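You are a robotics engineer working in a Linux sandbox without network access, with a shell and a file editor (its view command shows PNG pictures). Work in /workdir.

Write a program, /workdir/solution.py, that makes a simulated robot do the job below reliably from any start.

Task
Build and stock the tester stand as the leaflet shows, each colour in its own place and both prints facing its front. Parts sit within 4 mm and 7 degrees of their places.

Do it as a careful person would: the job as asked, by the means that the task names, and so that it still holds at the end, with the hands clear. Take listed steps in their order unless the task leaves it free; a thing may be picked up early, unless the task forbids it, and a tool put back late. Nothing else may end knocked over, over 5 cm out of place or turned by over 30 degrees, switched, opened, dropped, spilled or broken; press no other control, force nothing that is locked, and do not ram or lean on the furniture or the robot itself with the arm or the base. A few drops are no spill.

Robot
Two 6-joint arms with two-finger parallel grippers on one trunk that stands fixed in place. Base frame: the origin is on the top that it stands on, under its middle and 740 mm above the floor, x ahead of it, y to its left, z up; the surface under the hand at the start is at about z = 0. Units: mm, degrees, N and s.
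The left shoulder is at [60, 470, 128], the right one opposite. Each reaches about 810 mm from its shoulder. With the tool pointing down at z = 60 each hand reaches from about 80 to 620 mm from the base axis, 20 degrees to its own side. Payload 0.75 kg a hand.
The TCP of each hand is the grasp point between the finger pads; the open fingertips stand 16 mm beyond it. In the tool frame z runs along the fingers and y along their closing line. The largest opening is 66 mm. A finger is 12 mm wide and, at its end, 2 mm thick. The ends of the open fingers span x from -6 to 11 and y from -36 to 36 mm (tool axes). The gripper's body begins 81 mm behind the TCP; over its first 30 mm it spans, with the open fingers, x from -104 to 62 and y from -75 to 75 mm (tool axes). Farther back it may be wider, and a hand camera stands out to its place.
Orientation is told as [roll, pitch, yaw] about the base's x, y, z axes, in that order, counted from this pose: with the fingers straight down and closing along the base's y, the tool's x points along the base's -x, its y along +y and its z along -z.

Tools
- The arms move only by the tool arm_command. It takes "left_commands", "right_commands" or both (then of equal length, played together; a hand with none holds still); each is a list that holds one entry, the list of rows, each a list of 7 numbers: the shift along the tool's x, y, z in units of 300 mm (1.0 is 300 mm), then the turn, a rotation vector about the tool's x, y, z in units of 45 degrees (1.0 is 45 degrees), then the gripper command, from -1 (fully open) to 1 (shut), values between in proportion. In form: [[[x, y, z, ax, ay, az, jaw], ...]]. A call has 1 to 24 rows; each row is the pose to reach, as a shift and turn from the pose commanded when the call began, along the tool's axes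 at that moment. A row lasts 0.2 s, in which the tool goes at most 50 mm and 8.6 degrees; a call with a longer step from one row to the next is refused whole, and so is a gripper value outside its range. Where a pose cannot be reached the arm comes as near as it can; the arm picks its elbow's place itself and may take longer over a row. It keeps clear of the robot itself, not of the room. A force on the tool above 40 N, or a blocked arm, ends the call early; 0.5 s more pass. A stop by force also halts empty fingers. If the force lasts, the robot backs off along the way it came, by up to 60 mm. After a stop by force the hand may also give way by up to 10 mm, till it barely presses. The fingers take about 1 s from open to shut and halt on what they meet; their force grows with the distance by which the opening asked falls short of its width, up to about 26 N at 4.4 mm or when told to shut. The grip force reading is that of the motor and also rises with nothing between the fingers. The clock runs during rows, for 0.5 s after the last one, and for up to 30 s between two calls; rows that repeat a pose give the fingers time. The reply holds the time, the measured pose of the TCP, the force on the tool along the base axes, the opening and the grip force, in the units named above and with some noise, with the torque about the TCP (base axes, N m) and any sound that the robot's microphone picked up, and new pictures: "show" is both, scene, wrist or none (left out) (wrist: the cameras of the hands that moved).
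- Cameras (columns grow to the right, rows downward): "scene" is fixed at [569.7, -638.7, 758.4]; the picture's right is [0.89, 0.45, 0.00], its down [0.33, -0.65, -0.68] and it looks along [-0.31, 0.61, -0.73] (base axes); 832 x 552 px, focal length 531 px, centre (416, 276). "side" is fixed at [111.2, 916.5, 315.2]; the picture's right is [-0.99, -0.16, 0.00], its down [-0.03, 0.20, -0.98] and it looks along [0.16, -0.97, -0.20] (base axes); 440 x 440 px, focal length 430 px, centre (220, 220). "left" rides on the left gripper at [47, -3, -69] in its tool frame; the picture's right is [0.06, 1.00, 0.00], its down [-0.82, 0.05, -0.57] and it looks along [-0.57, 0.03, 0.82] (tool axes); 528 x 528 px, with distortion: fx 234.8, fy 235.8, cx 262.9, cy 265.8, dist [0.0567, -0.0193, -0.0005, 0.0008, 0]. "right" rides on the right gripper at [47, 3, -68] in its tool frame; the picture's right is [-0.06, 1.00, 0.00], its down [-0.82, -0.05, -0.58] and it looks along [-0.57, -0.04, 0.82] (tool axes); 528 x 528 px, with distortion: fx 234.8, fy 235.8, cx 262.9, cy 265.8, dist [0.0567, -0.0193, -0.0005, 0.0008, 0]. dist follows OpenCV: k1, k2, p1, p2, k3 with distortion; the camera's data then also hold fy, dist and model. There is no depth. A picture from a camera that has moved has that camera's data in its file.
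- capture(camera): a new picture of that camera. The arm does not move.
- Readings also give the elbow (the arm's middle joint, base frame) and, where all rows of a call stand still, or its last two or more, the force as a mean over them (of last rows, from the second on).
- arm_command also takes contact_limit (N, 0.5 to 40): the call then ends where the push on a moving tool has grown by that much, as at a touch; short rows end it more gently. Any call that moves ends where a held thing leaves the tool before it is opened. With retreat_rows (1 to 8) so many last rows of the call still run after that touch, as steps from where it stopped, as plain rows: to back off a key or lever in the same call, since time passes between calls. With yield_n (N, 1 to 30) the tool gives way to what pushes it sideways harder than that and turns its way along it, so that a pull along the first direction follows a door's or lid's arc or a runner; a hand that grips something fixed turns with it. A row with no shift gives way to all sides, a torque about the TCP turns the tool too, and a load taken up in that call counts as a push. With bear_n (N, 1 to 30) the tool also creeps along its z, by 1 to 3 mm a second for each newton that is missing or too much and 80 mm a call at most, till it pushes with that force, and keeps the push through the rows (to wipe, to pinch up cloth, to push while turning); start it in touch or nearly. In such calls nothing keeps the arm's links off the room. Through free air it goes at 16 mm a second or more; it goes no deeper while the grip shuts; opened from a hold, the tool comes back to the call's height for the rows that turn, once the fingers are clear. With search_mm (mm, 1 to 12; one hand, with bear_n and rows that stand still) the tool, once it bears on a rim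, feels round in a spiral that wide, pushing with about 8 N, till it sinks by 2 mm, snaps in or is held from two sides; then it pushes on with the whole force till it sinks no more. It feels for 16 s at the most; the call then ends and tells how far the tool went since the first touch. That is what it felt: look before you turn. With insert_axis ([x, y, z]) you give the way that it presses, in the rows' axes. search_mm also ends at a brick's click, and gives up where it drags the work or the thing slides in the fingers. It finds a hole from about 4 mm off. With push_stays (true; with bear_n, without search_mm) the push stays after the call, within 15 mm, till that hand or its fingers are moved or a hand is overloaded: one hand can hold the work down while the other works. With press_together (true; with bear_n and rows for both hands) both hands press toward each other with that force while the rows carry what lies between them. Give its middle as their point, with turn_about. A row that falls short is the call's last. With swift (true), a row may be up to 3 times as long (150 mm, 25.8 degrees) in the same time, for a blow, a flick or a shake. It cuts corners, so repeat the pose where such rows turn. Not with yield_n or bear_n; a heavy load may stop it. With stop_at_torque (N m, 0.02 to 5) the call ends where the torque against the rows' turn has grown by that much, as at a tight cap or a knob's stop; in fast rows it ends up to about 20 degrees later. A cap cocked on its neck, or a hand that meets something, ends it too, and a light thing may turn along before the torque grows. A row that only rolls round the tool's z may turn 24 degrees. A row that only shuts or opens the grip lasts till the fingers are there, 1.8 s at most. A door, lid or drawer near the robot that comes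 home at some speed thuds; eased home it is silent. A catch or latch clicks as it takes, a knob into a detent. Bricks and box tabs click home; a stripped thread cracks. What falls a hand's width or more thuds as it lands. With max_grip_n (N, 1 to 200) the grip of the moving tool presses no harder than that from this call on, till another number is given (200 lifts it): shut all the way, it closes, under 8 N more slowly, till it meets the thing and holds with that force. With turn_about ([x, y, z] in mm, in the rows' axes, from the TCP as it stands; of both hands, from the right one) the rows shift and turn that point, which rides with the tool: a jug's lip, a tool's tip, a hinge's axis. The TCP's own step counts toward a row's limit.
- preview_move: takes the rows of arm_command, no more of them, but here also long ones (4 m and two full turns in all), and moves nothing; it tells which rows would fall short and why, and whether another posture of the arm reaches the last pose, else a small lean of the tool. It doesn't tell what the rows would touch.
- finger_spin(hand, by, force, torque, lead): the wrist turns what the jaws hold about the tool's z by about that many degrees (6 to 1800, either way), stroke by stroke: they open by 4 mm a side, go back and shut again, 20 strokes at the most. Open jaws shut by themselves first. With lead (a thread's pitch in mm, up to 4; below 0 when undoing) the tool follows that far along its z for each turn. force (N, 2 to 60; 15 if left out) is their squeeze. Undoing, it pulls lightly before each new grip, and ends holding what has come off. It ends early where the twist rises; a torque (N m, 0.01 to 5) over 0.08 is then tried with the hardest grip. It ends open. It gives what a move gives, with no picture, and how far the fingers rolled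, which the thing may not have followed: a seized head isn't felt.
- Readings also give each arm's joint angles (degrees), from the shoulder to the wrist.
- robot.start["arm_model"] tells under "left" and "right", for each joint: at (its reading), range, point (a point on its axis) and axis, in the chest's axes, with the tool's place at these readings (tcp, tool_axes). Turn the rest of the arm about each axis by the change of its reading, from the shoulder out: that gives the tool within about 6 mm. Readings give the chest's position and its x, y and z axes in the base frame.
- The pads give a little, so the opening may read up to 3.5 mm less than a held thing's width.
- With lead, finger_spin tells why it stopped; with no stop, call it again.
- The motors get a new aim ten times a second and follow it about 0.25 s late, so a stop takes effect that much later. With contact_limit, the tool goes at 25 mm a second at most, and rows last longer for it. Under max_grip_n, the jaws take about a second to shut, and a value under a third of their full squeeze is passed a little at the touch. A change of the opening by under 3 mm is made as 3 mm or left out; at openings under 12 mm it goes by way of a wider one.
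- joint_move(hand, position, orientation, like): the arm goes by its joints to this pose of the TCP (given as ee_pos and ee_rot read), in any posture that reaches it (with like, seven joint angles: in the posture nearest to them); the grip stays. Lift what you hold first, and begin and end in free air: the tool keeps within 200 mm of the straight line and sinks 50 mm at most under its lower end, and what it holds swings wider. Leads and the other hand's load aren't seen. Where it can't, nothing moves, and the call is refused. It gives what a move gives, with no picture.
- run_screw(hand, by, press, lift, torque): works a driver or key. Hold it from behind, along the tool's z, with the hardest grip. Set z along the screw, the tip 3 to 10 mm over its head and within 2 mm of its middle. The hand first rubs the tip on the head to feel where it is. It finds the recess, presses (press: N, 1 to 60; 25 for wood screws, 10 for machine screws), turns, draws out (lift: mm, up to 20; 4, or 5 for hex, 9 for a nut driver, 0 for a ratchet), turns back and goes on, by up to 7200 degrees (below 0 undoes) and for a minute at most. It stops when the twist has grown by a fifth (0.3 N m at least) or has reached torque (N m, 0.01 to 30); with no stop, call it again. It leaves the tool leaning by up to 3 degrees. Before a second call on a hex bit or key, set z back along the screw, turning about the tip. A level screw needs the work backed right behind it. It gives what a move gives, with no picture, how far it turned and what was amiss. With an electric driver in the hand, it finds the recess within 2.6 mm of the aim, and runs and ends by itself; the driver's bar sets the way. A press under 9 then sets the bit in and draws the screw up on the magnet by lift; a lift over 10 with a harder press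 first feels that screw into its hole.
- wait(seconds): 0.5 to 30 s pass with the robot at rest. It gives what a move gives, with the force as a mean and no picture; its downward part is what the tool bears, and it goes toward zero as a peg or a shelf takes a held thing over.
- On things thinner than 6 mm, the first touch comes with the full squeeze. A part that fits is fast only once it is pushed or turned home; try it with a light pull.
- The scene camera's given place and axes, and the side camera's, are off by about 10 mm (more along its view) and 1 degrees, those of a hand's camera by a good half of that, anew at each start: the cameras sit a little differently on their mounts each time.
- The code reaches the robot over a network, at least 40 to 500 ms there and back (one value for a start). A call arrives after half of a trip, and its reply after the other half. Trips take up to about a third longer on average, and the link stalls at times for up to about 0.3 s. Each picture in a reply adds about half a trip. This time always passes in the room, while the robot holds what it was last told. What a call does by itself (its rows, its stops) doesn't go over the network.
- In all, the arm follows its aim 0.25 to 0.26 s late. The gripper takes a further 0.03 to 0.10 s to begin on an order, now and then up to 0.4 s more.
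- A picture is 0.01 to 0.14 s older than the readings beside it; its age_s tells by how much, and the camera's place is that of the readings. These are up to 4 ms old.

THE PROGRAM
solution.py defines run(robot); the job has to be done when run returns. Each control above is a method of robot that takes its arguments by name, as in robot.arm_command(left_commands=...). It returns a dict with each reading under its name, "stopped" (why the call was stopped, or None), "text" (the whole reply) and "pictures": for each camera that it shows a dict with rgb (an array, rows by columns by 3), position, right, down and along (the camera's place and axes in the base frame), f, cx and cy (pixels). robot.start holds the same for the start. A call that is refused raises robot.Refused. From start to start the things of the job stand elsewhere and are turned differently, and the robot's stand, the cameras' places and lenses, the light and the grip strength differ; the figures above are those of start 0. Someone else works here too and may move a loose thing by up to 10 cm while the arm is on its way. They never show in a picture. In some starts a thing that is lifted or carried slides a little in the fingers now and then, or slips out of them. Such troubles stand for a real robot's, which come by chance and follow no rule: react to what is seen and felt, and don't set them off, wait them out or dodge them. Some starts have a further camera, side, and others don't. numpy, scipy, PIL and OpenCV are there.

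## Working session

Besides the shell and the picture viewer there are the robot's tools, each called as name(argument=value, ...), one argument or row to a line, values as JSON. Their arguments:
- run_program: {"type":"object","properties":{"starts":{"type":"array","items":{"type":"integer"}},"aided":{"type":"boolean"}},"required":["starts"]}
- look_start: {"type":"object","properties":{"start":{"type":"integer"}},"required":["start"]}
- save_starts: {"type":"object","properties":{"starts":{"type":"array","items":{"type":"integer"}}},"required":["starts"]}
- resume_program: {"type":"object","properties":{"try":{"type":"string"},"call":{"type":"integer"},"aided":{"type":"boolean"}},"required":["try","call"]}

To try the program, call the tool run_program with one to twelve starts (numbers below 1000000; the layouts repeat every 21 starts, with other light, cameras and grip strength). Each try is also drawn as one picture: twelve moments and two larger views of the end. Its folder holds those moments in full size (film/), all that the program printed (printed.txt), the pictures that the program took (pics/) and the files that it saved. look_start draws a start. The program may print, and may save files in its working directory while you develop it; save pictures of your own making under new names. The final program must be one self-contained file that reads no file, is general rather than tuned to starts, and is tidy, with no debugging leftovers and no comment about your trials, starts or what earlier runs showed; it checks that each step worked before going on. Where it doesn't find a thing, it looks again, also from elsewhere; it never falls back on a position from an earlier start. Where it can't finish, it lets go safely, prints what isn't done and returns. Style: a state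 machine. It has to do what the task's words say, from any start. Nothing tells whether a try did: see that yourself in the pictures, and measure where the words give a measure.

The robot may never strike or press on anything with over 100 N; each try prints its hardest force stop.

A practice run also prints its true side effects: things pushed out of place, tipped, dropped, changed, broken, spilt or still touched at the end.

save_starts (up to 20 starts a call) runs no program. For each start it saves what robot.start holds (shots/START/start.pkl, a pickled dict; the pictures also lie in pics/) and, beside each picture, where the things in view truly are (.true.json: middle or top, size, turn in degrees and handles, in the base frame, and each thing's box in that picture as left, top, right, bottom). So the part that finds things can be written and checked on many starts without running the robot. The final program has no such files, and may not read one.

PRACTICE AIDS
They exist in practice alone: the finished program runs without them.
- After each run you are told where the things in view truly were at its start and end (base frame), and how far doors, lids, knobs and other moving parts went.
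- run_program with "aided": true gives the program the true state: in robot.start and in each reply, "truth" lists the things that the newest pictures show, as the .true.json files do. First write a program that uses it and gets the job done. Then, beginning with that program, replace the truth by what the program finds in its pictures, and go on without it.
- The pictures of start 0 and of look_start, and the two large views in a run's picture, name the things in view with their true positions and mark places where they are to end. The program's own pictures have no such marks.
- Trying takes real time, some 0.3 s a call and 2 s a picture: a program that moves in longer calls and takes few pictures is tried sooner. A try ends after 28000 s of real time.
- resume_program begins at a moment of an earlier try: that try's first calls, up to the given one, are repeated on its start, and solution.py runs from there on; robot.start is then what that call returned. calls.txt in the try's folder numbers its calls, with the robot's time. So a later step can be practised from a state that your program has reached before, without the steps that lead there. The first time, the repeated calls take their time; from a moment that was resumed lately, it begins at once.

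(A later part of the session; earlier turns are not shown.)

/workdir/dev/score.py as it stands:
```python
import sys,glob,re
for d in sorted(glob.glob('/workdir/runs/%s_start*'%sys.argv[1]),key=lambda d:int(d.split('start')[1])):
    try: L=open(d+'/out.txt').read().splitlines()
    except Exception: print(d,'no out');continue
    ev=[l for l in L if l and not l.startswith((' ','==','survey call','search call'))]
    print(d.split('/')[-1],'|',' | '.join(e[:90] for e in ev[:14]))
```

```bash
cd /workdir && for f in runs/0[1-3]*/out.txt; do awk -v f=$f '/^== /{cur=$2} /^ lost/{if((cur=="header"||cur=="front")&&!(seen[cur]++>1)){print f, cur, $0}}' $f; done | cut -c6-170; cat dev/drop.py | tail -12; cat dev/w_d.py dev/late.py; cat dev/src/70_cell.py | sed -n 1,100p
```

```text
024_start110/out.txt header  lost 4 None []
024_start110/out.txt header  lost 4 None []
038_start158/out.txt front  lost 4 (array([283.3, 292.1,  18. ]), array([ 0., -1.,  0.])) []
038_start158/out.txt front  lost 4 (array([275.2, 247.6,  24. ]), array([-0.,  1., -0.])) []
            arm.read(arm.robot.arm_command(**{arm.name+'_commands':[rows]}));arm.aim=arm.q.copy() if arm.reply['stopped'] else a[-1]
            arm.set_opening(arm.width+8,3) if not arm.holds() else None
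            h=arm.held;arm.held=None;arm.set_opening(arm.width+8,3);arm.held=h;arm.gap=0
            raise Setback('staged drop of the '+part.name)
        arm.play=play
    return _carry(self)
Job.carry=carry
_choose=Job.choose
def choose(self):
    if DROP and all(p.is_seated for p in self.cell.parts if p.name in DROP['all']): return State.FINISH
    return _choose(self)
Job.choose=choose
def WHICH(n,r): return n[-2:]
# ---- dev only: staged drops late in the carry, over the stand
DROP={}
_carry=Job.carry
def carry(self):
    arm,part=self.transfer.arm,self.part
    if not DROP:
        seed=int(abs(self.robot.start['left_ee_pos'][0]*10+self.robot.start['right_ee_pos'][2]*1000));r=np.random.default_rng(seed)
        names=[p.name for p in self.cell.parts];DROP['r']=r
        DROP['names']=set(WHICH(names,r));DROP['all']=set(DROP['names'])
    if part.name in DROP['names'] and self.transfer.socket is not None:
        DROP['names'].remove(part.name);pl=arm.play;back=int(DROP['r'].integers(3,7))
        def play(aims,**k):
            del arm.play
            aims=aims[:max(2,len(aims)-back)]
            arm.play(aims+aims[-1:]*2)
            h=arm.held;arm.held=None;arm.set_opening(arm.width+8,5);arm.held=h;arm.gap=0
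            raise Setback('staged drop of the '+part.name)
        arm.play=play
    return _carry(self)
Job.carry=carry
_choose=Job.choose
def choose(self):
    if DROP and all(p.is_seated for p in self.cell.parts if p.name in DROP['all']): return State.FINISH
    return _choose(self)
Job.choose=choose


# ---------------------------------------------------------------- the two arms in their room

POST = [block(90, 90, 0, 700, is_round=True), block(130, 130, 0, 60, is_round=True)]
BEYOND = [block(500, 400, 0, 145, 400, 660)]
# Until the parts and the leaflet have been found, the arms keep clear of all the room where they might be.
UNSEEN_PARTS = [block(700, 1300, 0, 80, 300), block(330, 700, 0, 145, 300, 440)]
UNSEEN_LEAFLET = [solid.at(planar(425, y, 0)) for solid in LEAFLET_SOLIDS for y in (-140, 280, 700)]


class Cell:
    """Both arms, what stands around them, and safe travel among it."""

    def __init__(self, robot):
        self.robot = robot
        self.arms = [Arm(robot, "left"), Arm(robot, "right")]
        bases = [block(230, 230, 0, 70, *arm.chain.shoulder[:2], is_round=True) for arm in self.arms]
        self.fixtures = {"robot": POST + bases, "beyond": BEYOND, "unseen parts": UNSEEN_PARTS,
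                         "leaflet": UNSEEN_LEAFLET}
        self.plinth = None
        self.parts = []

    def other(self, arm):
        return self.arms[arm is self.arms[0]]

    def obstacles(self, arm, ignored=(), with_plinth=True):
        """What this arm has to keep clear of; without an arm, all but the robot."""
        solids = [solid for group in self.fixtures.values() for solid in group]
        if arm is not None:
            solids += arm_solids(self.other(arm))
            ignored = (*ignored, arm.held)
        if self.plinth is not None and with_plinth:
            solids.append(PLINTH_BLOCK.at(self.plinth))
        return solids + [solid for part in self.parts if part not in ignored for solid in part.solids()]

    def occluders(self, ignored=(), with_plinth=True):
        """The solids that are known to stand in the way of a view."""
        unseen = self.fixtures.get("unseen parts", []) + UNSEEN_LEAFLET
        return [solid for solid in self.obstacles(None, ignored, with_plinth) if solid not in unseen]

    def skin(self, arm):
        return hand_skin(arm.opening) if arm.held is None else loaded_skin(arm.held.kind, arm.width, arm.grip)

    def travel(self, arm, goal):
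        """Takes the arm through free air to these joint readings."""
        ends, skin, solids = np.array([arm.q, goal]), self.skin(arm), self.obstacles(arm)
        path = plan_path(arm, ends, skin, solids, 12) or plan_path(arm, ends, skin, solids, 3)
        if path is None:
            raise Setback("no free way for the %s arm" % arm.name)
        arm.follow(path)

    def park(self, arm):
        goal = arm.joints(pose(TOOL_DOWN, arm.chain.shoulder * [0, 0.92, 0] + [280, 0, 230]))
        if abs(goal - arm.q)[:3].max() > 3 * DEG:
            self.travel(arm, goal)

    def free(self, arm, tools, room=15.0):
        """Those of the tool poses that the arm reaches with room to spare."""
        tools = tools[arm.reaches(tools)]
        if not len(tools):
            return tools
        return tools[arm_clearance(arm, arm.joints(tools), self.skin(arm), self.obstacles(arm)) >= room]

    def keep_off(self, solids):
        """Lifts the hands straight out of this room, where lost things may be; later travel keeps clear of it."""
        self.fixtures["unseen parts"] = solids
        for arm in self.arms:
            lifted = self.free(arm, np.array([shift(z=z) @ arm.tool() for z in range(0, 200, 10)]), 0)
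            if len(lifted) and lifted[0, 2, 3] > arm.tool()[2, 3] + 5:
                arm.glide(lifted[0], 15)

    def nearest(self, arm, tools):
        """The joint readings of the tool pose that takes the least travel and the least bent wrist."""
        q = arm.joints(tools)
        return q[(abs(q - arm.q) @ [2, 2, 2, 1, 1, 0.4] + abs(q[:, 3])).argmin()]

    def find_mounts(self):
        for arm in self.arms:
            mount = find_mount(View(self.robot.start["pictures"][arm.name], arm))
            for x in (260, 200, 320):
                if mount is None:
                    self.travel(arm, arm.joints(pose(TOOL_DOWN, (x, arm.chain.shoulder[1] * 0.6, 230))))
                    mount = find_mount(arm.look())
            if mount is None:
                raise Setback("the %s camera does not show the fingers" % arm.name)
            arm.rough_mount = mount

    def first_sight_of_plinth(self, arm):
        known = [] if self.plinth is None else [self.plinth[:2, 3]]
        orientations = attitudes((-30, 0, 30), (0,), (-20, -10, 0, 10, 20))
        for x, y in known + [(250, 20), (150, 20), (340, 20), (250, 120), (250, -80), (150, 120), (150, -80)]:
            tools = self.free(arm, viewpoints(arm, (x, y, 0), (340,), orientations))
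            if len(tools):
                self.travel(arm, self.nearest(arm, tools))
                view = arm.look()
                match = find_plinth(view)
                if match:
                    return view, match
        raise Setback("the plinth is not to be seen")
```

```bash
cd /workdir && cat dev/src/45_room.py; sed -n 148,200p dev/src/70_cell.py
```

```text
# ---------------------------------------------------------------- keeping clear

FINGER_SECTIONS = np.array([(-81, -25, 24, 4, 34), (-50, -27, 28, 5, 33), (-42, -23, 26, 5.8, 30),
                            (-25, -16, 16.5, 4, 19.6), (15, -1.5, 9, 0, 2.3)])
HAND_BODY = (block(50, 150, -100, -80), block(40, 22, -92, -66, 44), block(54, 44, -135, -83, -78),
             block(70, 40, -135, -100, -20), block(76, 76, -215, -135))
PINCH, CAMERA = np.array([3.7, 0.0, 12.0]), np.array([47.0, 0.0, -69.0])


def with_room(points, room):
    return np.column_stack([points, np.broadcast_to(room, len(points))])


@functools.cache
def hand_skin(opening):
    """Points on the hand in the tool frame, each with the room that it needs around it."""
    rings = []
    for z in (15, 11, 7, 2, -4, -11, -18, -26, -34, -43, -53, -66):
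        x0, x1, y0, y1 = (np.interp(z, FINGER_SECTIONS[:, 0], column) for column in FINGER_SECTIONS.T[1:])
        ring = np.array([(x, y + opening / 2, z) for x in np.linspace(x0, x1, 4) for y in (y0, y1)])
        rings += [with_room(ring * [1, side, 1], 0.8 + 0.07 * (15 - z)) for side in (-1, 1)]
    return np.vstack(rings + [with_room(solid.surface(22), 8) for solid in HAND_BODY])


def loaded_skin(kind, width, grip):
    return np.vstack([hand_skin(width), with_room(apply(inv(grip), kind.skin), 2.0)])


def link(start, end, radius):
    along = (end - start) / norm(end - start)
    across = np.cross(UP, along) / norm(np.cross(UP, along))
    return Solid(pose(np.column_stack([along, across, np.cross(along, across)]), (start + end) / 2),
                 (norm(end - start) / 2 + radius, radius, radius))


def arm_solids(arm):
    _, (_, shoulder, elbow, wrist, _, _), tool = arm.chain.frames(arm.q + arm.joint_errors(arm.q))
    hand = [block(60, 150, -81, -35), block(30, 100, -35, 16), *HAND_BODY]
    return [link(shoulder, elbow + UP, 50), link(elbow, wrist, 45)] + [solid.at(tool) for solid in hand]


def clearance(poses, skin, solids, enough=25.0):
    """For each pose, by how much the skin's points clear the table and the solids."""
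    points = np.einsum("nij,pj->npi", poses[:, :3, :3], skin[:, :3]) + poses[:, None, :3, 3]
    return points_clearance(points, skin[:, 3], solids, enough)


def points_clearance(points, room, solids, enough=25.0):
    result = np.minimum((points[..., 2] - room).min(1), enough)
    low, high = (points - room[:, None]).min(1) - enough, (points + room[:, None]).max(1) + enough
    for solid in solids:
        centre, extent = solid.place[:3, 3], abs(solid.place[:3, :3]) @ solid.half
        near = ((centre + extent > low) & (centre - extent < high)).all(1) & (result > -enough)
        if near.any():
            result[near] = np.minimum(result[near], (solid.distance(points[near]) - room).min(1))
    return result


def arm_clearance(arm, q, skin, solids):
    """For each set of joint readings, by how much the whole arm clears the table and the solids."""
    _, origins, tools = arm.chain.frames(q + arm.joint_errors(q))
    forearm = np.swapaxes(np.linspace(origins[:, 2], origins[:, 4], 7), 0, 1)
    return np.minimum(clearance(arm.stand() @ tools, skin, solids), points_clearance(forearm, np.full(7, 50.0), solids))


def plan_path(arm, ends, skin, solids, wanted):
    """Joint waypoints between the ends that keep clear: straight on, or by way of raised and drawn-in postures."""
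    levers = np.array([700, 700, 500, 250, 250, 130])
    goal = ends[1]
    room = np.minimum(arm_clearance(arm, ends, skin, solids) - 1.5, wanted)

    def is_clear(start, end):
        samples = np.linspace(start, end, int(abs(end - start) @ levers / 20) + 3)
        needed = np.minimum((room + 0.06 * (abs(samples[:, None] - ends) @ levers)).min(1), wanted)
        return all((arm_clearance(arm, samples[part], skin, solids) >= needed[part]).all()
                   for part in (slice(2, None, 5), slice(None)) if len(samples[part]))

    def detours(end):
        tool = arm.tool(end)
        inward = (arm.chain.shoulder - tool[:3, 3]) * [1, 1, 0]
        inward /= norm(inward)
        steps = np.array(list(itertools.product((0, 30, 70, 130, 200), (0, 30, 90, 170), (0, -50, 50))))[1:]
        tools = np.array([shift(*step @ [UP, inward, np.cross(UP, inward)]) @ tool for step in steps])
        q = arm.joints(tools)
        usable = arm.reaches(tools) & (abs(q - end).max(1) < 80 * DEG)
        return [(0, end)] + [(abs(step) @ [1, 1, 2], via)
                             for step, via in zip(steps[usable], q[usable]) if is_clear(end, via)]

    if is_clear(*ends):
        return [goal]
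    pairs = sorted(itertools.product(*map(detours, ends)), key=lambda pair: pair[0][0] + pair[1][0])
    for (_, first), (_, second) in pairs[1:60] + pairs[60::len(pairs) // 150 + 1]:
        if is_clear(first, second):
            return [first, second, goal]
    return None


def attitudes(yaws, tilts, leans=(0,)):
    """Tool orientations: turned about the vertical, tilted about the closing line, leant across it."""
    return np.array([turn(z=yaw) @ pose(TOOL_DOWN) @ turn(y=tilt) @ turn(x=lean)
                     for yaw in yaws for tilt in tilts for lean in leans])


def viewpoints(arm, target, distances, orientations):
    """Tool poses from which the camera has the target in the middle of what the fingers leave free."""
    sight = np.array([-0.12, 0, 0.99])
    return np.concatenate([shift(*target) @ orientations @ shift(*-(arm.mount()[:3, 3] + distance * sight))
                           for distance in distances])


def informative(arm, tools, count):
    """The joint readings, among these tool poses, that tell most about the arm's errors."""
    q = arm.joints(tools)
    systems = []
    for angles, tool, load in zip(q, tools, arm.chain.load(q)):
        jacobian = arm.chain.jacobian(angles, apply(tool, (0, 0, 120))) / np.repeat([0.4, 0.2 * DEG], 3)[:, None]
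        systems.append(np.hstack([jacobian, (jacobian * load)[:, 1:5], np.eye(6)[:, [0, 1, 5]] * [2.5, 2.5, 300]]))
    gains = np.swapaxes(systems, 1, 2) @ systems
    known = np.diag(1 / np.r_[Arm.CALIBRATION_SPREAD[:10], 50, 50, 1] ** 2)
    chosen = []
    for _ in range(count):
        chosen.append(np.linalg.slogdet(known + gains)[1].argmax())
        known = known + gains[chosen[-1]]
        gains[abs(q - q[chosen[-1]]).max(1) < 22 * DEG] = 0
    return q[chosen]
                        views.append(view)
                        break
        return views

    def side_views(self, arm, part, count):
        """Yields pictures of the part from aslant, where heights show; each from another side, the clearest first."""
        self.park(self.other(arm))
        self.widen_view(arm)
        body = part.solids()[0]
        distances = np.array([190, 240]) + max(0, 2.5 * body.half[2] - 95)
        orientations = attitudes(range(-180, 180, 30), (-45, -30, -10))
        tools = self.free(arm, viewpoints(arm, body.place[:3, 3], distances, orientations))
        if len(tools):
            q, occluders, cameras = arm.joints(tools), self.occluders((part,)), tools @ arm.mount()
            sights = body.local(cameras[:, :3, 3])
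            seen = np.array([len(visible_edges(part.edges, camera, part.place, occluders)) for camera in cameras])
            broadside = abs(sights[:, :2]) @ body.half[1::-1] / norm(sights) / norm(body.half[:2])
            merits = seen / max(seen.max(), 1) + np.minimum(broadside, 0.65) - 0.06 * abs(q - arm.q).sum(1)
            merits[~part.kind.is_telling(sights)] = -np.inf
            for _ in range(count):
                if merits.max() > -np.inf:
                    best = merits.argmax()
                    merits[norm(tools[:, :3, 0] - tools[best, :3, 0]) < 0.6] = -np.inf
                    self.travel(arm, q[best])
                    yield arm.look()

    def stand_edges(self, eye):
        members = [(part, part.socket) for part in self.parts if part.socket is not None]
        return group_edges(eye, plinth_edges(eye), members, (DECK, POT))

    def move_plinth(self, place):
        self.plinth = levelled(place)
        for part in self.parts:
            if part.socket is not None:
                part.place = self.plinth @ part.socket

    def track_plinth(self, view):
        """The plinth's pose as this view has it, small errors of the arm included; None if it is not where it was."""
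        occluders = [solid.at(part.place) for part in self.parts if part.socket is None and part.place is not None
                     for solid in part.kind.blinds]
        for mm, degrees, reaches in ((2, 0.5, (8, 5, 3, 2, 2)), (8, 3, (24, 16, 10, 6, 3, 2))):
            match = match_edges(view, view.camera, self.stand_edges, self.plinth,
                                leeway(view.camera, self.plinth, mm, degrees, (1, 0.3)), reaches, occluders)
            if match.clarity > CLEAR or match.count < 20:
                if match.count > 70:
                    self.move_plinth(match.place)
                return match.place
        return None
```

```bash
cd /workdir && cat dev/again.py dev/build.sh; ls dev | tr '\n' ' '; cat dev/log.py 2>/dev/null | head -60; grep -n "^== header\|^== front" runs/039_*/out.txt | cut -c6-120; tail -3 runs/039_start160/calls.txt | cut -c1-200
```

```text
# ---- dev only: take the cards out again and put them back, with other grips
AG=dict(n=0,r=np.random.default_rng(1))
_inspect=Job.inspect
def inspect(self):
    if AG['n']>=4: return _inspect(self)
    part=self.cell.parts[-1];AG['n']+=1
    h=part.kind.holds[0]
    if not hasattr(h,'c0'): h.c0=h.costs
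    h.costs=h.c0+AG['r'].uniform(0,2.5,len(h.c0))
    self.part=part;part.setbacks=0
    self.transfer=best_transfer(self.cell,part,part.place,self.cell.plinth@part.seat);self.insertions=0
    t=self.transfer;print('== again',part.name,t.arm.name,'cost',round(t.cost,1),'tilt',round(np.arctan2(-t.grip[2,0],-t.grip[2,2])/DEG),apply(t.grip,PINCH).round(),apply(t.grip,CAMERA).round(),'call',len(LOG))
    return State.APPROACH
Job.inspect=inspect
#!/bin/bash
# build.sh [extra files]: dev build with recorder;  build.sh final: the real thing
cd /workdir
if [ "$1" = final ]; then cat dev/src/*.py > solution.py; else cat dev/src/*.py "$@" dev/rec.py > solution.py; fi
python3 -m py_compile solution.py && wc -l solution.py
again.py build.sh cal1.py cal2.py cal3.py drop.py ed.py ef.py ev.sh exp1.py exp10.py exp2.py exp3.py exp4.py exp5.py exp6.py exp7.py exp8.py exp9.py exp_head.py keep_018.py kin.py late.py ld.py mont.py off.py plot.py rec.py score.py spy.py src src_020 src_024 src_027 src_032 src_034 src_038 src_039 t_119.py t_119b.py t_141.py t_141b.py t_141c.py t_145.py t_147.py t_149.py t_a.py t_beige.py t_beige2.py t_cal.py t_cal2.py t_cal3.py t_cal4.py t_card.py t_deck.py t_det.py t_fall.py t_fing.py t_fit.py t_hand.py t_hc.py t_hc2.py t_hc3.py t_lips.py t_lying.py t_miss.py t_piv.py t_plan.py t_plan2.py t_plan3.py t_pot.py t_pot2.py t_pre.py t_pre2.py t_rack.py t_replay.py t_res.py t_rise.py t_s127.py t_s127b.py t_s2.py t_s3.py t_s4.py t_s5.py t_s6.py t_s7.py t_same.py t_seat.py t_seat2.py t_seat3.py t_seat4.py t_seat5.py t_seat6.py t_slip.py t_x.py truthy.py w_a.py w_b.py w_c.py w_d.py w_e.py wrap.py 039_start160/out.txt:162:== header card left cost 2.1 tilt 10 [-50.   0. 115.] seat call 426
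039_start160/out.txt:175:== front strip left cost 1.4 tilt 0 [34.  0. 22.] seat call 457
039_start161/out.txt:181:== header card left cost 2.1 tilt 10 [ 50.   0. 115.] seat call 487
039_start161/out.txt:194:== front strip left cost 1.4 tilt 0 [-34.   0.  22.] seat call 511
039_start162/out.txt:173:== header card left cost 2.1 tilt 10 [-50.   0. 115.] seat call 447
039_start162/out.txt:186:== front strip left cost 1.5 tilt 10 [34.  0. 22.] seat call 486
039_start163/out.txt:160:== header card left cost 2.1 tilt 10 [-50.   0. 115.] seat call 406
039_start163/out.txt:173:== front strip left cost 1.4 tilt 0 [34.  0. 22.] seat call 430
039_start164/out.txt:165:== header card left cost 2.1 tilt 10 [-50.   0. 115.] seat call 428
039_start164/out.txt:178:== front strip left cost 1.4 tilt 0 [34.  0. 22.] seat call 456
039_start165/out.txt:165:== header card left cost 2.1 tilt 10 [-50.   0. 115.] seat call 459
039_start165/out.txt:178:== front strip left cost 1.4 tilt 0 [34.  0. 22.] seat call 484
039_start166/out.txt:167:== header card left cost 2.1 tilt 20 [ 34.   0. 115.] seat call 435
039_start166/out.txt:180:== front strip left cost 1.4 tilt 0 [-34.   0.  22.] seat call 461
039_start167/out.txt:173:== header card left cost 2.1 tilt 10 [-50.   0. 115.] seat call 440
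039_start167/out.txt:186:== front strip left cost 1.4 tilt 0 [-34.   0.  22.] seat call 469
039_start168/out.txt:175:== header card left cost 2.2 tilt 10 [ 50.   0. 115.] seat call 554
039_start168/out.txt:188:== front strip left cost 1.4 tilt 0 [34.  0. 22.] seat call 585
039_start169/out.txt:160:== header card left cost 2.1 tilt 20 [ 34.   0. 115.] seat call 406
039_start169/out.txt:173:== front strip left cost 1.4 tilt 0 [-34.   0.  22.] seat call 434
039_start170/out.txt:160:== header card left cost 2.2 tilt 10 [-50.   0. 115.] seat call 415
039_start170/out.txt:173:== front strip left cost 1.4 tilt 0 [34.  0. 22.] seat call 444
039_start171/out.txt:160:== header card left cost 2.1 tilt 10 [-50.   0. 115.] seat call 413
039_start171/out.txt:180:== front strip left cost 1.5 tilt 10 [-34.   0.  22.] seat call 463
493 1145.5 s arm_command
494 1146.8 s arm_command
495 1153.7 s arm_command
```

```bash
cd /workdir && dev/build.sh dev/spy.py; awk 'length>120' dev/src/*.py | wc -l; rm -rf dev/src_040; cp -r dev/src dev/src_040
```

```text
2789 solution.py
0
```

run_program(
  starts=[172,173,174,175,176,177,178,179,180,181,182,183],
)

```text
start 172: the program ran to its end; ended at 1105 s after 503 calls; force stops 0; side effects: none; picture: runs/040_start172/film.png
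truly, at the start (base frame, mm): tester plinth middle [161.0, 20.0, 11.0], turned 82.0 degrees; side panel middle [216.0, 340.0, 38.0], turned -90.0 degrees; side panel middle [216.0, 260.0, 38.0], turned -90.0 degrees; header card middle [381.0, 300.0, 72.0], turned -90.0 degrees; front strip middle [306.0, 300.0, 22.0], turned -90.0 degrees; lipstick deck middle [375.0, -210.0, 17.0], turned -88.0 degrees; beige lipstick middle [488.0, -399.0, 37.0], turned 58.0 degrees; pink lipstick middle [160.0, -195.0, 37.0], turned -90.0 degrees; orange lipstick middle [299.0, 32.0, 37.0], turned 29.0 degrees; red lipstick middle [178.0, -241.0, 37.0], turned -101.0 degrees; purple lipstick middle [159.0, -337.0, 37.0], turned 145.0 degrees; brown lipstick middle [300.0, -149.0, 37.0], turned 28.0 degrees; green balm pot middle [58.0, -190.0, 14.0], turned 25.0 degrees; yellow balm pot middle [317.0, -405.0, 14.0], turned -136.0 degrees; blue balm pot middle [280.0, -258.0, 14.0], turned 106.0 degrees; leaflet middle [574.0, 24.0, 133.0], turned -87.0 degrees
truly, at the end (base frame, mm): tester plinth middle [160.0, 22.0, 11.0], turned 82.0 degrees; side panel middle [157.0, 127.0, 40.0], turned -98.0 degrees; side panel middle [129.0, -79.0, 40.0], turned 82.0 degrees; header card middle [99.0, 30.0, 74.0], turned 82.0 degrees; front strip middle [228.0, 12.0, 30.0], turned 82.0 degrees; lipstick deck middle [142.0, 24.0, 65.0], turned 82.0 degrees; beige lipstick middle [132.0, -52.0, 54.0], turned 172.0 degrees; pink lipstick middle [135.0, -22.0, 54.0], turned 172.0 degrees; orange lipstick middle [141.0, 8.0, 54.0], turned 82.0 degrees; red lipstick middle [145.0, 40.0, 54.0], turned 172.0 degrees; purple lipstick middle [148.0, 71.0, 54.0], turned -98.0 degrees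; brown lipstick middle [153.0, 101.0, 54.0], turned 82.0 degrees; green balm pot middle [189.0, -51.0, 30.0], turned -148.0 degrees; yellow balm pot middle [198.0, 17.0, 30.0], turned -69.0 degrees; blue balm pot middle [207.0, 85.0, 30.0], turned 112.0 degrees; round overcap middle [262.0, 581.0, 15.0], turned -90.0 degrees
calls 504 pictures 122 cpu 135 t 1105.3

start 173: the program ran to its end; ended at 1220 s after 491 calls; force stops 0; side effects: none; picture: runs/040_start173/film.png
truly, at the start (base frame, mm): tester plinth middle [311.0, -60.0, 11.0], turned -90.0 degrees; side panel middle [266.0, 240.0, 38.0], turned -90.0 degrees; side panel middle [266.0, 160.0, 38.0], turned -90.0 degrees; header card middle [431.0, 200.0, 72.0], turned -90.0 degrees; front strip middle [356.0, 200.0, 22.0], turned -90.0 degrees; lipstick deck middle [375.0, -333.0, 17.0], turned -95.0 degrees; beige lipstick middle [214.0, -206.0, 37.0], turned -44.0 degrees; pink lipstick middle [114.0, -195.0, 37.0], turned -171.0 degrees; orange lipstick middle [443.0, -135.0, 37.0], turned 106.0 degrees; red lipstick middle [262.0, -207.0, 37.0], turned -162.0 degrees; purple lipstick middle [430.0, -88.0, 37.0], turned 154.0 degrees; brown lipstick middle [533.0, -419.0, 37.0], turned -178.0 degrees; green balm pot middle [364.0, -527.0, 14.0], turned 20.0 degrees; yellow balm pot middle [214.0, -411.0, 14.0], turned -77.0 degrees; blue balm pot middle [283.0, -280.0, 14.0], turned -173.0 degrees; wooden rest middle [375.0, -333.0, 7.0], turned -95.0 degrees
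truly, at the end (base frame, mm): tester plinth middle [311.0, -58.0, 11.0], turned -90.0 degrees; side panel middle [330.0, 46.0, 40.0], turned -90.0 degrees; side panel middle [330.0, -162.0, 40.0], turned 90.0 degrees; header card middle [376.0, -59.0, 74.0], turned -90.0 degrees; front strip middle [244.0, -59.0, 30.0], turned -90.0 degrees; lipstick deck middle [330.0, -58.0, 65.0], turned -90.0 degrees; beige lipstick middle [330.0, 20.0, 54.0], turned 0.0 degrees; pink lipstick middle [329.0, -12.0, 54.0], turned -90.0 degrees; orange lipstick middle [330.0, -42.0, 54.0], turned 90.0 degrees; red lipstick middle [330.0, -73.0, 54.0], turned 90.0 degrees; purple lipstick middle [330.0, -104.0, 54.0], turned 90.0 degrees; brown lipstick middle [330.0, -135.0, 54.0], turned 180.0 degrees; green balm pot middle [274.0, 10.0, 30.0], turned 126.0 degrees; yellow balm pot middle [274.0, -57.0, 30.0], turned 87.0 degrees; blue balm pot middle [274.0, -126.0, 30.0], turned 52.0 degrees; gold pump middle [265.0, 560.0, 51.0], turned -90.0 degrees
calls 492 pictures 128 cpu 138 t 1219.6

start 174: the program ran to its end; ended at 1161 s after 478 calls; force stops 0; side effects: none; picture: runs/040_start174/film.png
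truly, at the start (base frame, mm): tester plinth middle [308.0, -66.0, 11.0], turned -86.0 degrees; side panel middle [266.0, 240.0, 38.0], turned -90.0 degrees; side panel middle [266.0, 160.0, 38.0], turned -90.0 degrees; header card middle [431.0, 200.0, 72.0], turned -90.0 degrees; front strip middle [356.0, 200.0, 22.0], turned -90.0 degrees; lipstick deck middle [450.0, -330.0, 17.0], turned -86.0 degrees; beige lipstick middle [452.0, 7.0, 37.0], turned 70.0 degrees; pink lipstick middle [261.0, -401.0, 37.0], turned -177.0 degrees; orange lipstick middle [201.0, -409.0, 37.0], turned -147.0 degrees; red lipstick middle [373.0, -216.0, 37.0], turned 22.0 degrees; purple lipstick middle [100.0, -216.0, 37.0], turned -4.0 degrees; brown lipstick middle [150.0, -21.0, 37.0], turned 15.0 degrees; green balm pot middle [470.0, -75.0, 14.0], turned 171.0 degrees; yellow balm pot middle [173.0, -181.0, 14.0], turned 28.0 degrees; blue balm pot middle [258.0, -260.0, 14.0], turned 130.0 degrees; wooden rest middle [450.0, -330.0, 7.0], turned -86.0 degrees
truly, at the end (base frame, mm): tester plinth middle [309.0, -66.0, 11.0], turned -86.0 degrees; side panel middle [320.0, 39.0, 40.0], turned -86.0 degrees; side panel middle [333.0, -168.0, 40.0], turned 94.0 degrees; header card middle [373.0, -62.0, 74.0], turned -86.0 degrees; front strip middle [241.0, -71.0, 30.0], turned -86.0 degrees; lipstick deck middle [327.0, -65.0, 65.0], turned 94.0 degrees; beige lipstick middle [322.0, 13.0, 54.0], turned 94.0 degrees; pink lipstick middle [324.0, -19.0, 54.0], turned 4.0 degrees; orange lipstick middle [326.0, -50.0, 54.0], turned 4.0 degrees; red lipstick middle [328.0, -80.0, 54.0], turned 94.0 degrees; purple lipstick middle [330.0, -111.0, 54.0], turned -87.0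 degrees; brown lipstick middle [332.0, -142.0, 54.0], turned 4.0 degrees; green balm pot middle [267.0, 0.0, 30.0], turned 102.0 degrees; yellow balm pot middle [271.0, -68.0, 30.0], turned -59.0 degrees; blue balm pot middle [276.0, -136.0, 30.0], turned 134.0 degrees; gold pump middle [265.0, 560.0, 51.0], turned -90.0 degrees
calls 479 pictures 128 cpu 135 t 1160.9

start 175: the program ran to its end; ended at 1145 s after 502 calls; force stops 0; side effects: none; picture: runs/040_start175/film.png
truly, at the start (base frame, mm): tester plinth middle [237.0, 27.0, 11.0], turned 119.0 degrees; side panel middle [266.0, 340.0, 38.0], turned -90.0 degrees; side panel middle [266.0, 260.0, 38.0], turned -90.0 degrees; header card middle [431.0, 300.0, 72.0], turned -90.0 degrees; front strip middle [356.0, 300.0, 22.0], turned -90.0 degrees; lipstick deck middle [451.0, -195.0, 17.0], turned -90.0 degrees; beige lipstick middle [317.0, -391.0, 37.0], turned 50.0 degrees; pink lipstick middle [198.0, -280.0, 37.0], turned -10.0 degrees; orange lipstick middle [222.0, -170.0, 37.0], turned 59.0 degrees; red lipstick middle [395.0, -78.0, 37.0], turned 105.0 degrees; purple lipstick middle [194.0, -228.0, 37.0], turned 94.0 degrees; brown lipstick middle [281.0, -282.0, 37.0], turned 97.0 degrees; green balm pot middle [295.0, -225.0, 14.0], turned -38.0 degrees; yellow balm pot middle [109.0, -246.0, 14.0], turned -104.0 degrees; blue balm pot middle [524.0, -304.0, 14.0], turned 12.0 degrees; leaflet middle [606.0, -37.0, 133.0], turned -91.0 degrees
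truly, at the end (base frame, mm): tester plinth middle [238.0, 27.0, 11.0], turned 119.0 degrees; side panel middle [172.0, 110.0, 40.0], turned -61.0 degrees; side panel middle [272.0, -73.0, 40.0], turned -61.0 degrees; header card middle [181.0, -4.0, 74.0], turned 119.0 degrees; front strip middle [297.0, 60.0, 30.0], turned 119.0 degrees; lipstick deck middle [222.0, 19.0, 65.0], turned 119.0 degrees; beige lipstick middle [260.0, -49.0, 54.0], turned 119.0 degrees; pink lipstick middle [245.0, -22.0, 54.0], turned -61.0 degrees; orange lipstick middle [230.0, 6.0, 54.0], turned 29.0 degrees; red lipstick middle [215.0, 33.0, 54.0], turned 29.0 degrees; purple lipstick middle [200.0, 61.0, 54.0], turned 29.0 degrees; brown lipstick middle [185.0, 87.0, 54.0], turned -61.0 degrees; green balm pot middle [304.0, -13.0, 30.0], turned 20.0 degrees; yellow balm pot middle [271.0, 46.0, 30.0], turned -59.0 degrees; blue balm pot middle [238.0, 106.0, 30.0], turned 40.0 degrees; round overcap middle [256.0, 577.0, 15.0], turned -90.0 degrees
calls 503 pictures 131 cpu 154 t 1144.6

start 176: the program ran to its end; ended at 1241 s after 499 calls; force stops 0; side effects: none; picture: runs/040_start176/film.png
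truly, at the start (base frame, mm): tester plinth middle [360.0, -19.0, 11.0], turned -13.0 degrees; side panel middle [266.0, 240.0, 38.0], turned -90.0 degrees; side panel middle [266.0, 160.0, 38.0], turned -90.0 degrees; header card middle [431.0, 200.0, 72.0], turned -90.0 degrees; front strip middle [356.0, 200.0, 22.0], turned -90.0 degrees; lipstick deck middle [451.0, -295.0, 17.0], turned -90.0 degrees; beige lipstick middle [288.0, -309.0, 37.0], turned 93.0 degrees; pink lipstick middle [154.0, -132.0, 37.0], turned 80.0 degrees; orange lipstick middle [533.0, -313.0, 37.0], turned 81.0 degrees; red lipstick middle [141.0, -259.0, 37.0], turned 66.0 degrees; purple lipstick middle [329.0, -379.0, 37.0], turned 140.0 degrees; brown lipstick middle [283.0, -150.0, 37.0], turned 56.0 degrees; green balm pot middle [459.0, -485.0, 14.0], turned -5.0 degrees; yellow balm pot middle [180.0, -360.0, 14.0], turned 3.0 degrees; blue balm pot middle [344.0, -218.0, 14.0], turned 144.0 degrees; gold pump middle [409.0, 560.0, 51.0], turned -90.0 degrees
truly, at the end (base frame, mm): tester plinth middle [361.0, -17.0, 11.0], turned -13.0 degrees; side panel middle [264.0, 23.0, 40.0], turned -12.0 degrees; side panel middle [467.0, -22.0, 40.0], turned -13.0 degrees; header card middle [375.0, 45.0, 74.0], turned -13.0 degrees; front strip middle [346.0, -83.0, 30.0], turned -13.0 degrees; lipstick deck middle [366.0, 1.0, 65.0], turned -13.0 degrees; beige lipstick middle [290.0, 17.0, 54.0], turned -102.0 degrees; pink lipstick middle [321.0, 11.0, 54.0], turned 77.0 degrees; orange lipstick middle [351.0, 4.0, 54.0], turned 78.0 degrees; red lipstick middle [381.0, -2.0, 54.0], turned -13.0 degrees; purple lipstick middle [411.0, -9.0, 54.0], turned -13.0 degrees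; brown lipstick middle [442.0, -16.0, 54.0], turned 77.0 degrees; green balm pot middle [287.0, -39.0, 30.0], turned 73.0 degrees; yellow balm pot middle [353.0, -54.0, 30.0], turned -164.0 degrees; blue balm pot middle [420.0, -68.0, 30.0], turned -18.0 degrees; gold pump middle [265.0, 560.0, 51.0], turned -90.0 degrees
calls 500 pictures 123 cpu 145 t 1240.7

start 177: the program ran to its end; ended at 1223 s after 530 calls; force stops 0; side effects: none; picture: runs/040_start177/film.png
truly, at the start (base frame, mm): tester plinth middle [221.0, 67.0, 11.0], turned 16.0 degrees; side panel middle [166.0, 340.0, 38.0], turned -90.0 degrees; side panel middle [166.0, 260.0, 38.0], turned -90.0 degrees; header card middle [331.0, 300.0, 72.0], turned -90.0 degrees; front strip middle [256.0, 300.0, 22.0], turned -90.0 degrees; lipstick deck middle [365.0, -192.0, 17.0], turned -85.0 degrees; beige lipstick middle [205.0, -274.0, 37.0], turned -5.0 degrees; pink lipstick middle [0.0, -270.0, 37.0], turned 155.0 degrees; orange lipstick middle [384.0, -344.0, 37.0], turned -16.0 degrees; red lipstick middle [394.0, 49.0, 37.0], turned -32.0 degrees; purple lipstick middle [263.0, -298.0, 37.0], turned -108.0 degrees; brown lipstick middle [64.0, -101.0, 37.0], turned 166.0 degrees; green balm pot middle [202.0, -412.0, 14.0], turned 109.0 degrees; yellow balm pot middle [132.0, -163.0, 14.0], turned -40.0 degrees; blue balm pot middle [36.0, -196.0, 14.0], turned -80.0 degrees; wooden rest middle [365.0, -192.0, 7.0], turned -85.0 degrees
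truly, at the end (base frame, mm): tester plinth middle [222.0, 72.0, 11.0], turned 15.0 degrees; side panel middle [318.0, 116.0, 40.0], turned 15.0 degrees; side panel middle [117.0, 61.0, 40.0], turned 15.0 degrees; header card middle [206.0, 132.0, 74.0], turned 15.0 degrees; front strip middle [241.0, 6.0, 30.0], turned 15.0 degrees; lipstick deck middle [218.0, 89.0, 65.0], turned -164.0 degrees; beige lipstick middle [143.0, 68.0, 54.0], turned -165.0 degrees; pink lipstick middle [173.0, 77.0, 54.0], turned -75.0 degrees; orange lipstick middle [202.0, 85.0, 54.0], turned -165.0 degrees; red lipstick middle [233.0, 92.0, 54.0], turned -75.0 degrees; purple lipstick middle [263.0, 102.0, 54.0], turned 106.0 degrees; brown lipstick middle [293.0, 111.0, 54.0], turned 16.0 degrees; green balm pot middle [166.0, 17.0, 30.0], turned -174.0 degrees; yellow balm pot middle [231.0, 35.0, 30.0], turned 47.0 degrees; blue balm pot middle [298.0, 54.0, 30.0], turned -80.0 degrees; round overcap middle [380.0, 578.0, 15.0], turned -90.0 degrees
calls 531 pictures 126 cpu 135 t 1223.3

start 178: the program ran to its end; ended at 1091 s after 477 calls; force stops 0; side effects: none; picture: runs/040_start178/film.png
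truly, at the start (base frame, mm): tester plinth middle [320.0, 59.0, 11.0], turned -91.0 degrees; side panel middle [266.0, 340.0, 38.0], turned -90.0 degrees; side panel middle [266.0, 260.0, 38.0], turned -90.0 degrees; header card middle [431.0, 300.0, 72.0], turned -90.0 degrees; front strip middle [356.0, 300.0, 22.0], turned -90.0 degrees; lipstick deck middle [451.0, -193.0, 17.0], turned -80.0 degrees; beige lipstick middle [319.0, -158.0, 37.0], turned -42.0 degrees; pink lipstick middle [149.0, -163.0, 37.0], turned -39.0 degrees; orange lipstick middle [439.0, -34.0, 37.0], turned -50.0 degrees; red lipstick middle [230.0, -158.0, 37.0], turned 22.0 degrees; purple lipstick middle [156.0, -218.0, 37.0], turned -13.0 degrees; brown lipstick middle [314.0, -100.0, 37.0], turned 74.0 degrees; green balm pot middle [350.0, -235.0, 14.0], turned 16.0 degrees; yellow balm pot middle [269.0, -297.0, 14.0], turned 131.0 degrees; blue balm pot middle [486.0, -375.0, 14.0], turned 146.0 degrees; wooden rest middle [451.0, -193.0, 7.0], turned -80.0 degrees
truly, at the end (base frame, mm): tester plinth middle [320.0, 61.0, 11.0], turned -91.0 degrees; side panel middle [340.0, 165.0, 40.0], turned -91.0 degrees; side panel middle [336.0, -43.0, 40.0], turned 89.0 degrees; header card middle [384.0, 60.0, 74.0], turned -91.0 degrees; front strip middle [252.0, 63.0, 30.0], turned -91.0 degrees; lipstick deck middle [337.0, 61.0, 65.0], turned -91.0 degrees; beige lipstick middle [339.0, 139.0, 54.0], turned -91.0 degrees; pink lipstick middle [338.0, 107.0, 54.0], turned 179.0 degrees; orange lipstick middle [338.0, 76.0, 54.0], turned -91.0 degrees; red lipstick middle [338.0, 46.0, 54.0], turned -91.0 degrees; purple lipstick middle [337.0, 15.0, 54.0], turned -1.0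 degrees; brown lipstick middle [337.0, -16.0, 54.0], turned 179.0 degrees; green balm pot middle [283.0, 130.0, 30.0], turned -135.0 degrees; yellow balm pot middle [282.0, 62.0, 30.0], turned 70.0 degrees; blue balm pot middle [282.0, -6.0, 30.0], turned -125.0 degrees; round overcap middle [256.0, 577.0, 15.0], turned -90.0 degrees
calls 478 pictures 122 cpu 138 t 1091.3

start 179: the program ran to its end; ended at 1306 s after 471 calls; force stops 0; side effects: none; picture: runs/040_start179/film.png
truly, at the start (base frame, mm): tester plinth middle [271.0, 98.0, 11.0], turned -4.0 degrees; side panel middle [166.0, 340.0, 38.0], turned -90.0 degrees; side panel middle [166.0, 260.0, 38.0], turned -90.0 degrees; header card middle [331.0, 300.0, 72.0], turned -90.0 degrees; front strip middle [256.0, 300.0, 22.0], turned -90.0 degrees; lipstick deck middle [357.0, -201.0, 17.0], turned -88.0 degrees; beige lipstick middle [63.0, -103.0, 37.0], turned 139.0 degrees; pink lipstick middle [201.0, -348.0, 37.0], turned 129.0 degrees; orange lipstick middle [309.0, -42.0, 37.0], turned 156.0 degrees; red lipstick middle [224.0, -15.0, 37.0], turned 20.0 degrees; purple lipstick middle [251.0, -344.0, 37.0], turned -175.0 degrees; brown lipstick middle [163.0, -236.0, 37.0], turned -75.0 degrees; green balm pot middle [176.0, -182.0, 14.0], turned -96.0 degrees; yellow balm pot middle [-21.0, -240.0, 14.0], turned 53.0 degrees; blue balm pot middle [148.0, -301.0, 14.0], turned -80.0 degrees; wooden rest middle [357.0, -201.0, 7.0], turned -88.0 degrees
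truly, at the end (base frame, mm): tester plinth middle [272.0, 100.0, 11.0], turned -4.0 degrees; side panel middle [170.0, 125.0, 40.0], turned -4.0 degrees; side panel middle [377.0, 111.0, 40.0], turned -4.0 degrees; header card middle [277.0, 164.0, 74.0], turned -4.0 degrees; front strip middle [269.0, 32.0, 30.0], turned -4.0 degrees; lipstick deck middle [274.0, 118.0, 65.0], turned 176.0 degrees; beige lipstick middle [197.0, 123.0, 54.0], turned 176.0 degrees; pink lipstick middle [228.0, 122.0, 54.0], turned 176.0 degrees; orange lipstick middle [258.0, 118.0, 54.0], turned 87.0 degrees; red lipstick middle [289.0, 117.0, 54.0], turned -3.0 degrees; purple lipstick middle [321.0, 116.0, 54.0], turned -4.0 degrees; brown lipstick middle [352.0, 112.0, 54.0], turned -4.0 degrees; green balm pot middle [202.0, 67.0, 30.0], turned -85.0 degrees; yellow balm pot middle [270.0, 63.0, 30.0], turned 34.0 degrees; blue balm pot middle [338.0, 58.0, 30.0], turned 80.0 degrees; round overcap middle [268.0, 582.0, 15.0], turned -90.0 degrees
calls 472 pictures 122 cpu 140 t 1305.7

start 180: the program ran to its end; ended at 1110 s after 459 calls; force stops 0; side effects: none; picture: runs/040_start180/film.png
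truly, at the start (base frame, mm): tester plinth middle [257.0, 34.0, 11.0], turned 14.0 degrees; side panel middle [266.0, 340.0, 38.0], turned -90.0 degrees; side panel middle [266.0, 260.0, 38.0], turned -90.0 degrees; header card middle [431.0, 300.0, 72.0], turned -90.0 degrees; front strip middle [356.0, 300.0, 22.0], turned -90.0 degrees; lipstick deck middle [466.0, -207.0, 17.0], turned -90.0 degrees; beige lipstick middle [510.0, -375.0, 37.0], turned 20.0 degrees; pink lipstick middle [366.0, -156.0, 37.0], turned -55.0 degrees; orange lipstick middle [249.0, -198.0, 37.0], turned 44.0 degrees; red lipstick middle [336.0, 190.0, 37.0], turned 150.0 degrees; purple lipstick middle [293.0, -231.0, 37.0], turned 50.0 degrees; brown lipstick middle [139.0, -116.0, 37.0], turned 44.0 degrees; green balm pot middle [473.0, 15.0, 14.0], turned 57.0 degrees; yellow balm pot middle [108.0, -240.0, 14.0], turned -72.0 degrees; blue balm pot middle [308.0, -378.0, 14.0], turned 137.0 degrees; wooden rest middle [466.0, -207.0, 7.0], turned -90.0 degrees
truly, at the end (base frame, mm): tester plinth middle [258.0, 37.0, 11.0], turned 14.0 degrees; side panel middle [153.0, 29.0, 40.0], turned -166.0 degrees; side panel middle [355.0, 80.0, 40.0], turned 14.0 degrees; header card middle [243.0, 97.0, 74.0], turned 14.0 degrees; front strip middle [275.0, -29.0, 30.0], turned 14.0 degrees; lipstick deck middle [254.0, 54.0, 65.0], turned 14.0 degrees; beige lipstick middle [180.0, 36.0, 54.0], turned -166.0 degrees; pink lipstick middle [209.0, 43.0, 54.0], turned 14.0 degrees; orange lipstick middle [239.0, 50.0, 54.0], turned 14.0 degrees; red lipstick middle [270.0, 57.0, 54.0], turned 14.0 degrees; purple lipstick middle [300.0, 67.0, 54.0], turned 14.0 degrees;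 brown lipstick middle [329.0, 72.0, 54.0], turned 104.0 degrees; green balm pot middle [202.0, -16.0, 30.0], turned 101.0 degrees; yellow balm pot middle [268.0, 0.0, 30.0], turned 47.0 degrees; blue balm pot middle [334.0, 17.0, 30.0], turned -31.0 degrees; round overcap middle [256.0, 577.0, 15.0], turned -90.0 degrees
calls 460 pictures 122 cpu 135 t 1110.2

start 181: the program ran to its end; ended at 1078 s after 450 calls; force stops 0; side effects: none; picture: runs/040_start181/film.png
truly, at the start (base frame, mm): tester plinth middle [313.0, 9.0, 11.0], turned -90.0 degrees; side panel middle [266.0, 340.0, 38.0], turned -90.0 degrees; side panel middle [266.0, 260.0, 38.0], turned -90.0 degrees; header card middle [431.0, 300.0, 72.0], turned -90.0 degrees; front strip middle [356.0, 300.0, 22.0], turned -90.0 degrees; lipstick deck middle [468.0, -201.0, 17.0], turned -90.0 degrees; beige lipstick middle [391.0, -243.0, 37.0], turned -150.0 degrees; pink lipstick middle [450.0, -39.0, 37.0], turned 8.0 degrees; orange lipstick middle [169.0, -207.0, 37.0], turned -124.0 degrees; red lipstick middle [291.0, -309.0, 37.0], turned -67.0 degrees; purple lipstick middle [94.0, 30.0, 37.0], turned -50.0 degrees; brown lipstick middle [165.0, -2.0, 37.0], turned -144.0 degrees; green balm pot middle [404.0, -369.0, 14.0], turned 130.0 degrees; yellow balm pot middle [141.0, -315.0, 14.0], turned 53.0 degrees; blue balm pot middle [325.0, -412.0, 14.0], turned 26.0 degrees; leaflet middle [631.0, 52.0, 133.0], turned -91.0 degrees
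truly, at the end (base frame, mm): tester plinth middle [313.0, 10.0, 11.0], turned -90.0 degrees; side panel middle [330.0, 114.0, 40.0], turned -90.0 degrees; side panel middle [332.0, -94.0, 40.0], turned 90.0 degrees; header card middle [377.0, 10.0, 74.0], turned -90.0 degrees; front strip middle [245.0, 9.0, 30.0], turned -90.0 degrees; lipstick deck middle [331.0, 10.0, 65.0], turned 90.0 degrees; beige lipstick middle [331.0, 88.0, 54.0], turned -90.0 degrees; pink lipstick middle [331.0, 57.0, 54.0], turned 90.0 degrees; orange lipstick middle [332.0, 26.0, 54.0], turned -90.0 degrees; red lipstick middle [332.0, -5.0, 54.0], turned 90.0 degrees; purple lipstick middle [332.0, -36.0, 54.0], turned -180.0 degrees; brown lipstick middle [332.0, -67.0, 54.0], turned 90.0 degrees; green balm pot middle [275.0, 78.0, 30.0], turned 116.0 degrees; yellow balm pot middle [276.0, 9.0, 30.0], turned 145.0 degrees; blue balm pot middle [276.0, -58.0, 30.0], turned 101.0 degrees; round overcap middle [480.0, 578.0, 15.0], turned -90.0 degrees
calls 451 pictures 122 cpu 127 t 1077.5

start 182: the program ran to its end; ended at 1494 s after 590 calls; force stops 0; side effects: none; picture: runs/040_start182/film.png
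truly, at the start (base frame, mm): tester plinth middle [213.0, 106.0, 11.0], turned 180.0 degrees; side panel middle [166.0, 340.0, 38.0], turned -90.0 degrees; side panel middle [166.0, 260.0, 38.0], turned -90.0 degrees; header card middle [331.0, 300.0, 72.0], turned -90.0 degrees; front strip middle [256.0, 300.0, 22.0], turned -90.0 degrees; lipstick deck middle [339.0, -198.0, 17.0], turned -85.0 degrees; beige lipstick middle [237.0, -258.0, 37.0], turned 17.0 degrees; pink lipstick middle [230.0, -23.0, 37.0], turned 39.0 degrees; orange lipstick middle [189.0, -75.0, 37.0], turned -77.0 degrees; red lipstick middle [114.0, -70.0, 37.0], turned 47.0 degrees; purple lipstick middle [320.0, -7.0, 37.0], turned 21.0 degrees; brown lipstick middle [438.0, -204.0, 37.0], turned 135.0 degrees; green balm pot middle [390.0, 61.0, 14.0], turned -162.0 degrees; yellow balm pot middle [303.0, -383.0, 14.0], turned 166.0 degrees; blue balm pot middle [198.0, -314.0, 14.0], turned 152.0 degrees; leaflet middle [532.0, 39.0, 133.0], turned -91.0 degrees
truly, at the end (base frame, mm): tester plinth middle [215.0, 104.0, 11.0], turned 179.0 degrees; side panel middle [319.0, 83.0, 40.0], turned 179.0 degrees; side panel middle [111.0, 89.0, 40.0], turned 178.0 degrees; header card middle [213.0, 40.0, 74.0], turned 179.0 degrees; front strip middle [217.0, 172.0, 30.0], turned 179.0 degrees; lipstick deck middle [215.0, 86.0, 65.0], turned -2.0 degrees; beige lipstick middle [293.0, 84.0, 54.0], turned 178.0 degrees; pink lipstick middle [262.0, 84.0, 54.0], turned 88.0 degrees; orange lipstick middle [231.0, 85.0, 54.0], turned -92.0 degrees; red lipstick middle [199.0, 86.0, 54.0], turned 88.0 degrees; purple lipstick middle [169.0, 87.0, 54.0], turned -92.0 degrees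; brown lipstick middle [138.0, 89.0, 54.0], turned -92.0 degrees; green balm pot middle [284.0, 140.0, 30.0], turned -44.0 degrees; yellow balm pot middle [216.0, 141.0, 30.0], turned 50.0 degrees; blue balm pot middle [148.0, 143.0, 30.0], turned 117.0 degrees; round overcap middle [268.0, 582.0, 15.0], turned -90.0 degrees
calls 591 pictures 138 cpu 251 t 1494.0

start 183: the program ran to its end; ended at 1043 s after 452 calls; force stops 0; side effects: none; picture: runs/040_start183/film.png
truly, at the start (base frame, mm): tester plinth middle [182.0, -24.0, 11.0], turned -70.0 degrees; side panel middle [216.0, 290.0, 38.0], turned -90.0 degrees; side panel middle [216.0, 210.0, 38.0], turned -90.0 degrees; header card middle [381.0, 250.0, 72.0], turned -90.0 degrees; front strip middle [306.0, 250.0, 22.0], turned -90.0 degrees; lipstick deck middle [382.0, -248.0, 17.0], turned -85.0 degrees; beige lipstick middle [97.0, -238.0, 37.0], turned -55.0 degrees; pink lipstick middle [524.0, -338.0, 37.0], turned 80.0 degrees; orange lipstick middle [403.0, -74.0, 37.0], turned 117.0 degrees; red lipstick middle [388.0, 39.0, 37.0], turned 129.0 degrees; purple lipstick middle [244.0, -228.0, 37.0], turned -89.0 degrees; brown lipstick middle [311.0, -235.0, 37.0], turned 5.0 degrees; green balm pot middle [343.0, -55.0, 14.0], turned 65.0 degrees; yellow balm pot middle [312.0, -413.0, 14.0], turned 66.0 degrees; blue balm pot middle [162.0, -238.0, 14.0], turned 56.0 degrees; wooden rest middle [382.0, -248.0, 7.0], turned -85.0 degrees
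truly, at the end (base frame, mm): tester plinth middle [182.0, -24.0, 11.0], turned -69.0 degrees; side panel middle [162.0, 79.0, 40.0], turned -69.0 degrees; side panel middle [235.0, -115.0, 40.0], turned 111.0 degrees; header card middle [242.0, -2.0, 74.0], turned -69.0 degrees; front strip middle [118.0, -48.0, 30.0], turned -69.0 degrees; lipstick deck middle [198.0, -18.0, 65.0], turned -69.0 degrees; beige lipstick middle [171.0, 55.0, 54.0], turned 110.0 degrees; pink lipstick middle [182.0, 26.0, 54.0], turned 110.0 degrees; orange lipstick middle [193.0, -3.0, 54.0], turned 110.0 degrees; red lipstick middle [204.0, -33.0, 54.0], turned 21.0 degrees; purple lipstick middle [215.0, -61.0, 54.0], turned -159.0 degrees; brown lipstick middle [226.0, -90.0, 54.0], turned 21.0 degrees; green balm pot middle [123.0, 27.0, 30.0], turned -63.0 degrees; yellow balm pot middle [146.0, -38.0, 30.0], turned 177.0 degrees; blue balm pot middle [170.0, -100.0, 30.0], turned 91.0 degrees; round overcap middle [318.0, 532.0, 15.0], turned -90.0 degrees
calls 453 pictures 128 cpu 139 t 1042.8
```

```bash
cd /workdir && python dev/score.py 040 | cut -c1-400
```

```text
040_start172 | The tester stand is built and stocked.
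040_start173 | The tester stand is built and stocked.
040_start174 | The tester stand is built and stocked.
040_start175 | carry: the right arm was stopped: stopped in row 5 (right hand): the held thing left the t | The tester stand is built and stocked.
040_start176 | The tester stand is built and stocked.
040_start177 | insert: the green balm pot has stopped 4 mm above its seat | insert: the green balm pot has stopped 4 mm above its seat | The tester stand is built and stocked.
040_start178 | The tester stand is built and stocked.
040_start179 | The tester stand is built and stocked.
040_start180 | The tester stand is built and stocked.
040_start181 | The tester stand is built and stocked.
040_start182 | carry: the left arm was stopped: stopped in row 7 (left hand): the held thing left the too | The tester stand is built and stocked.
040_start183 | The tester stand is built and stocked.
```

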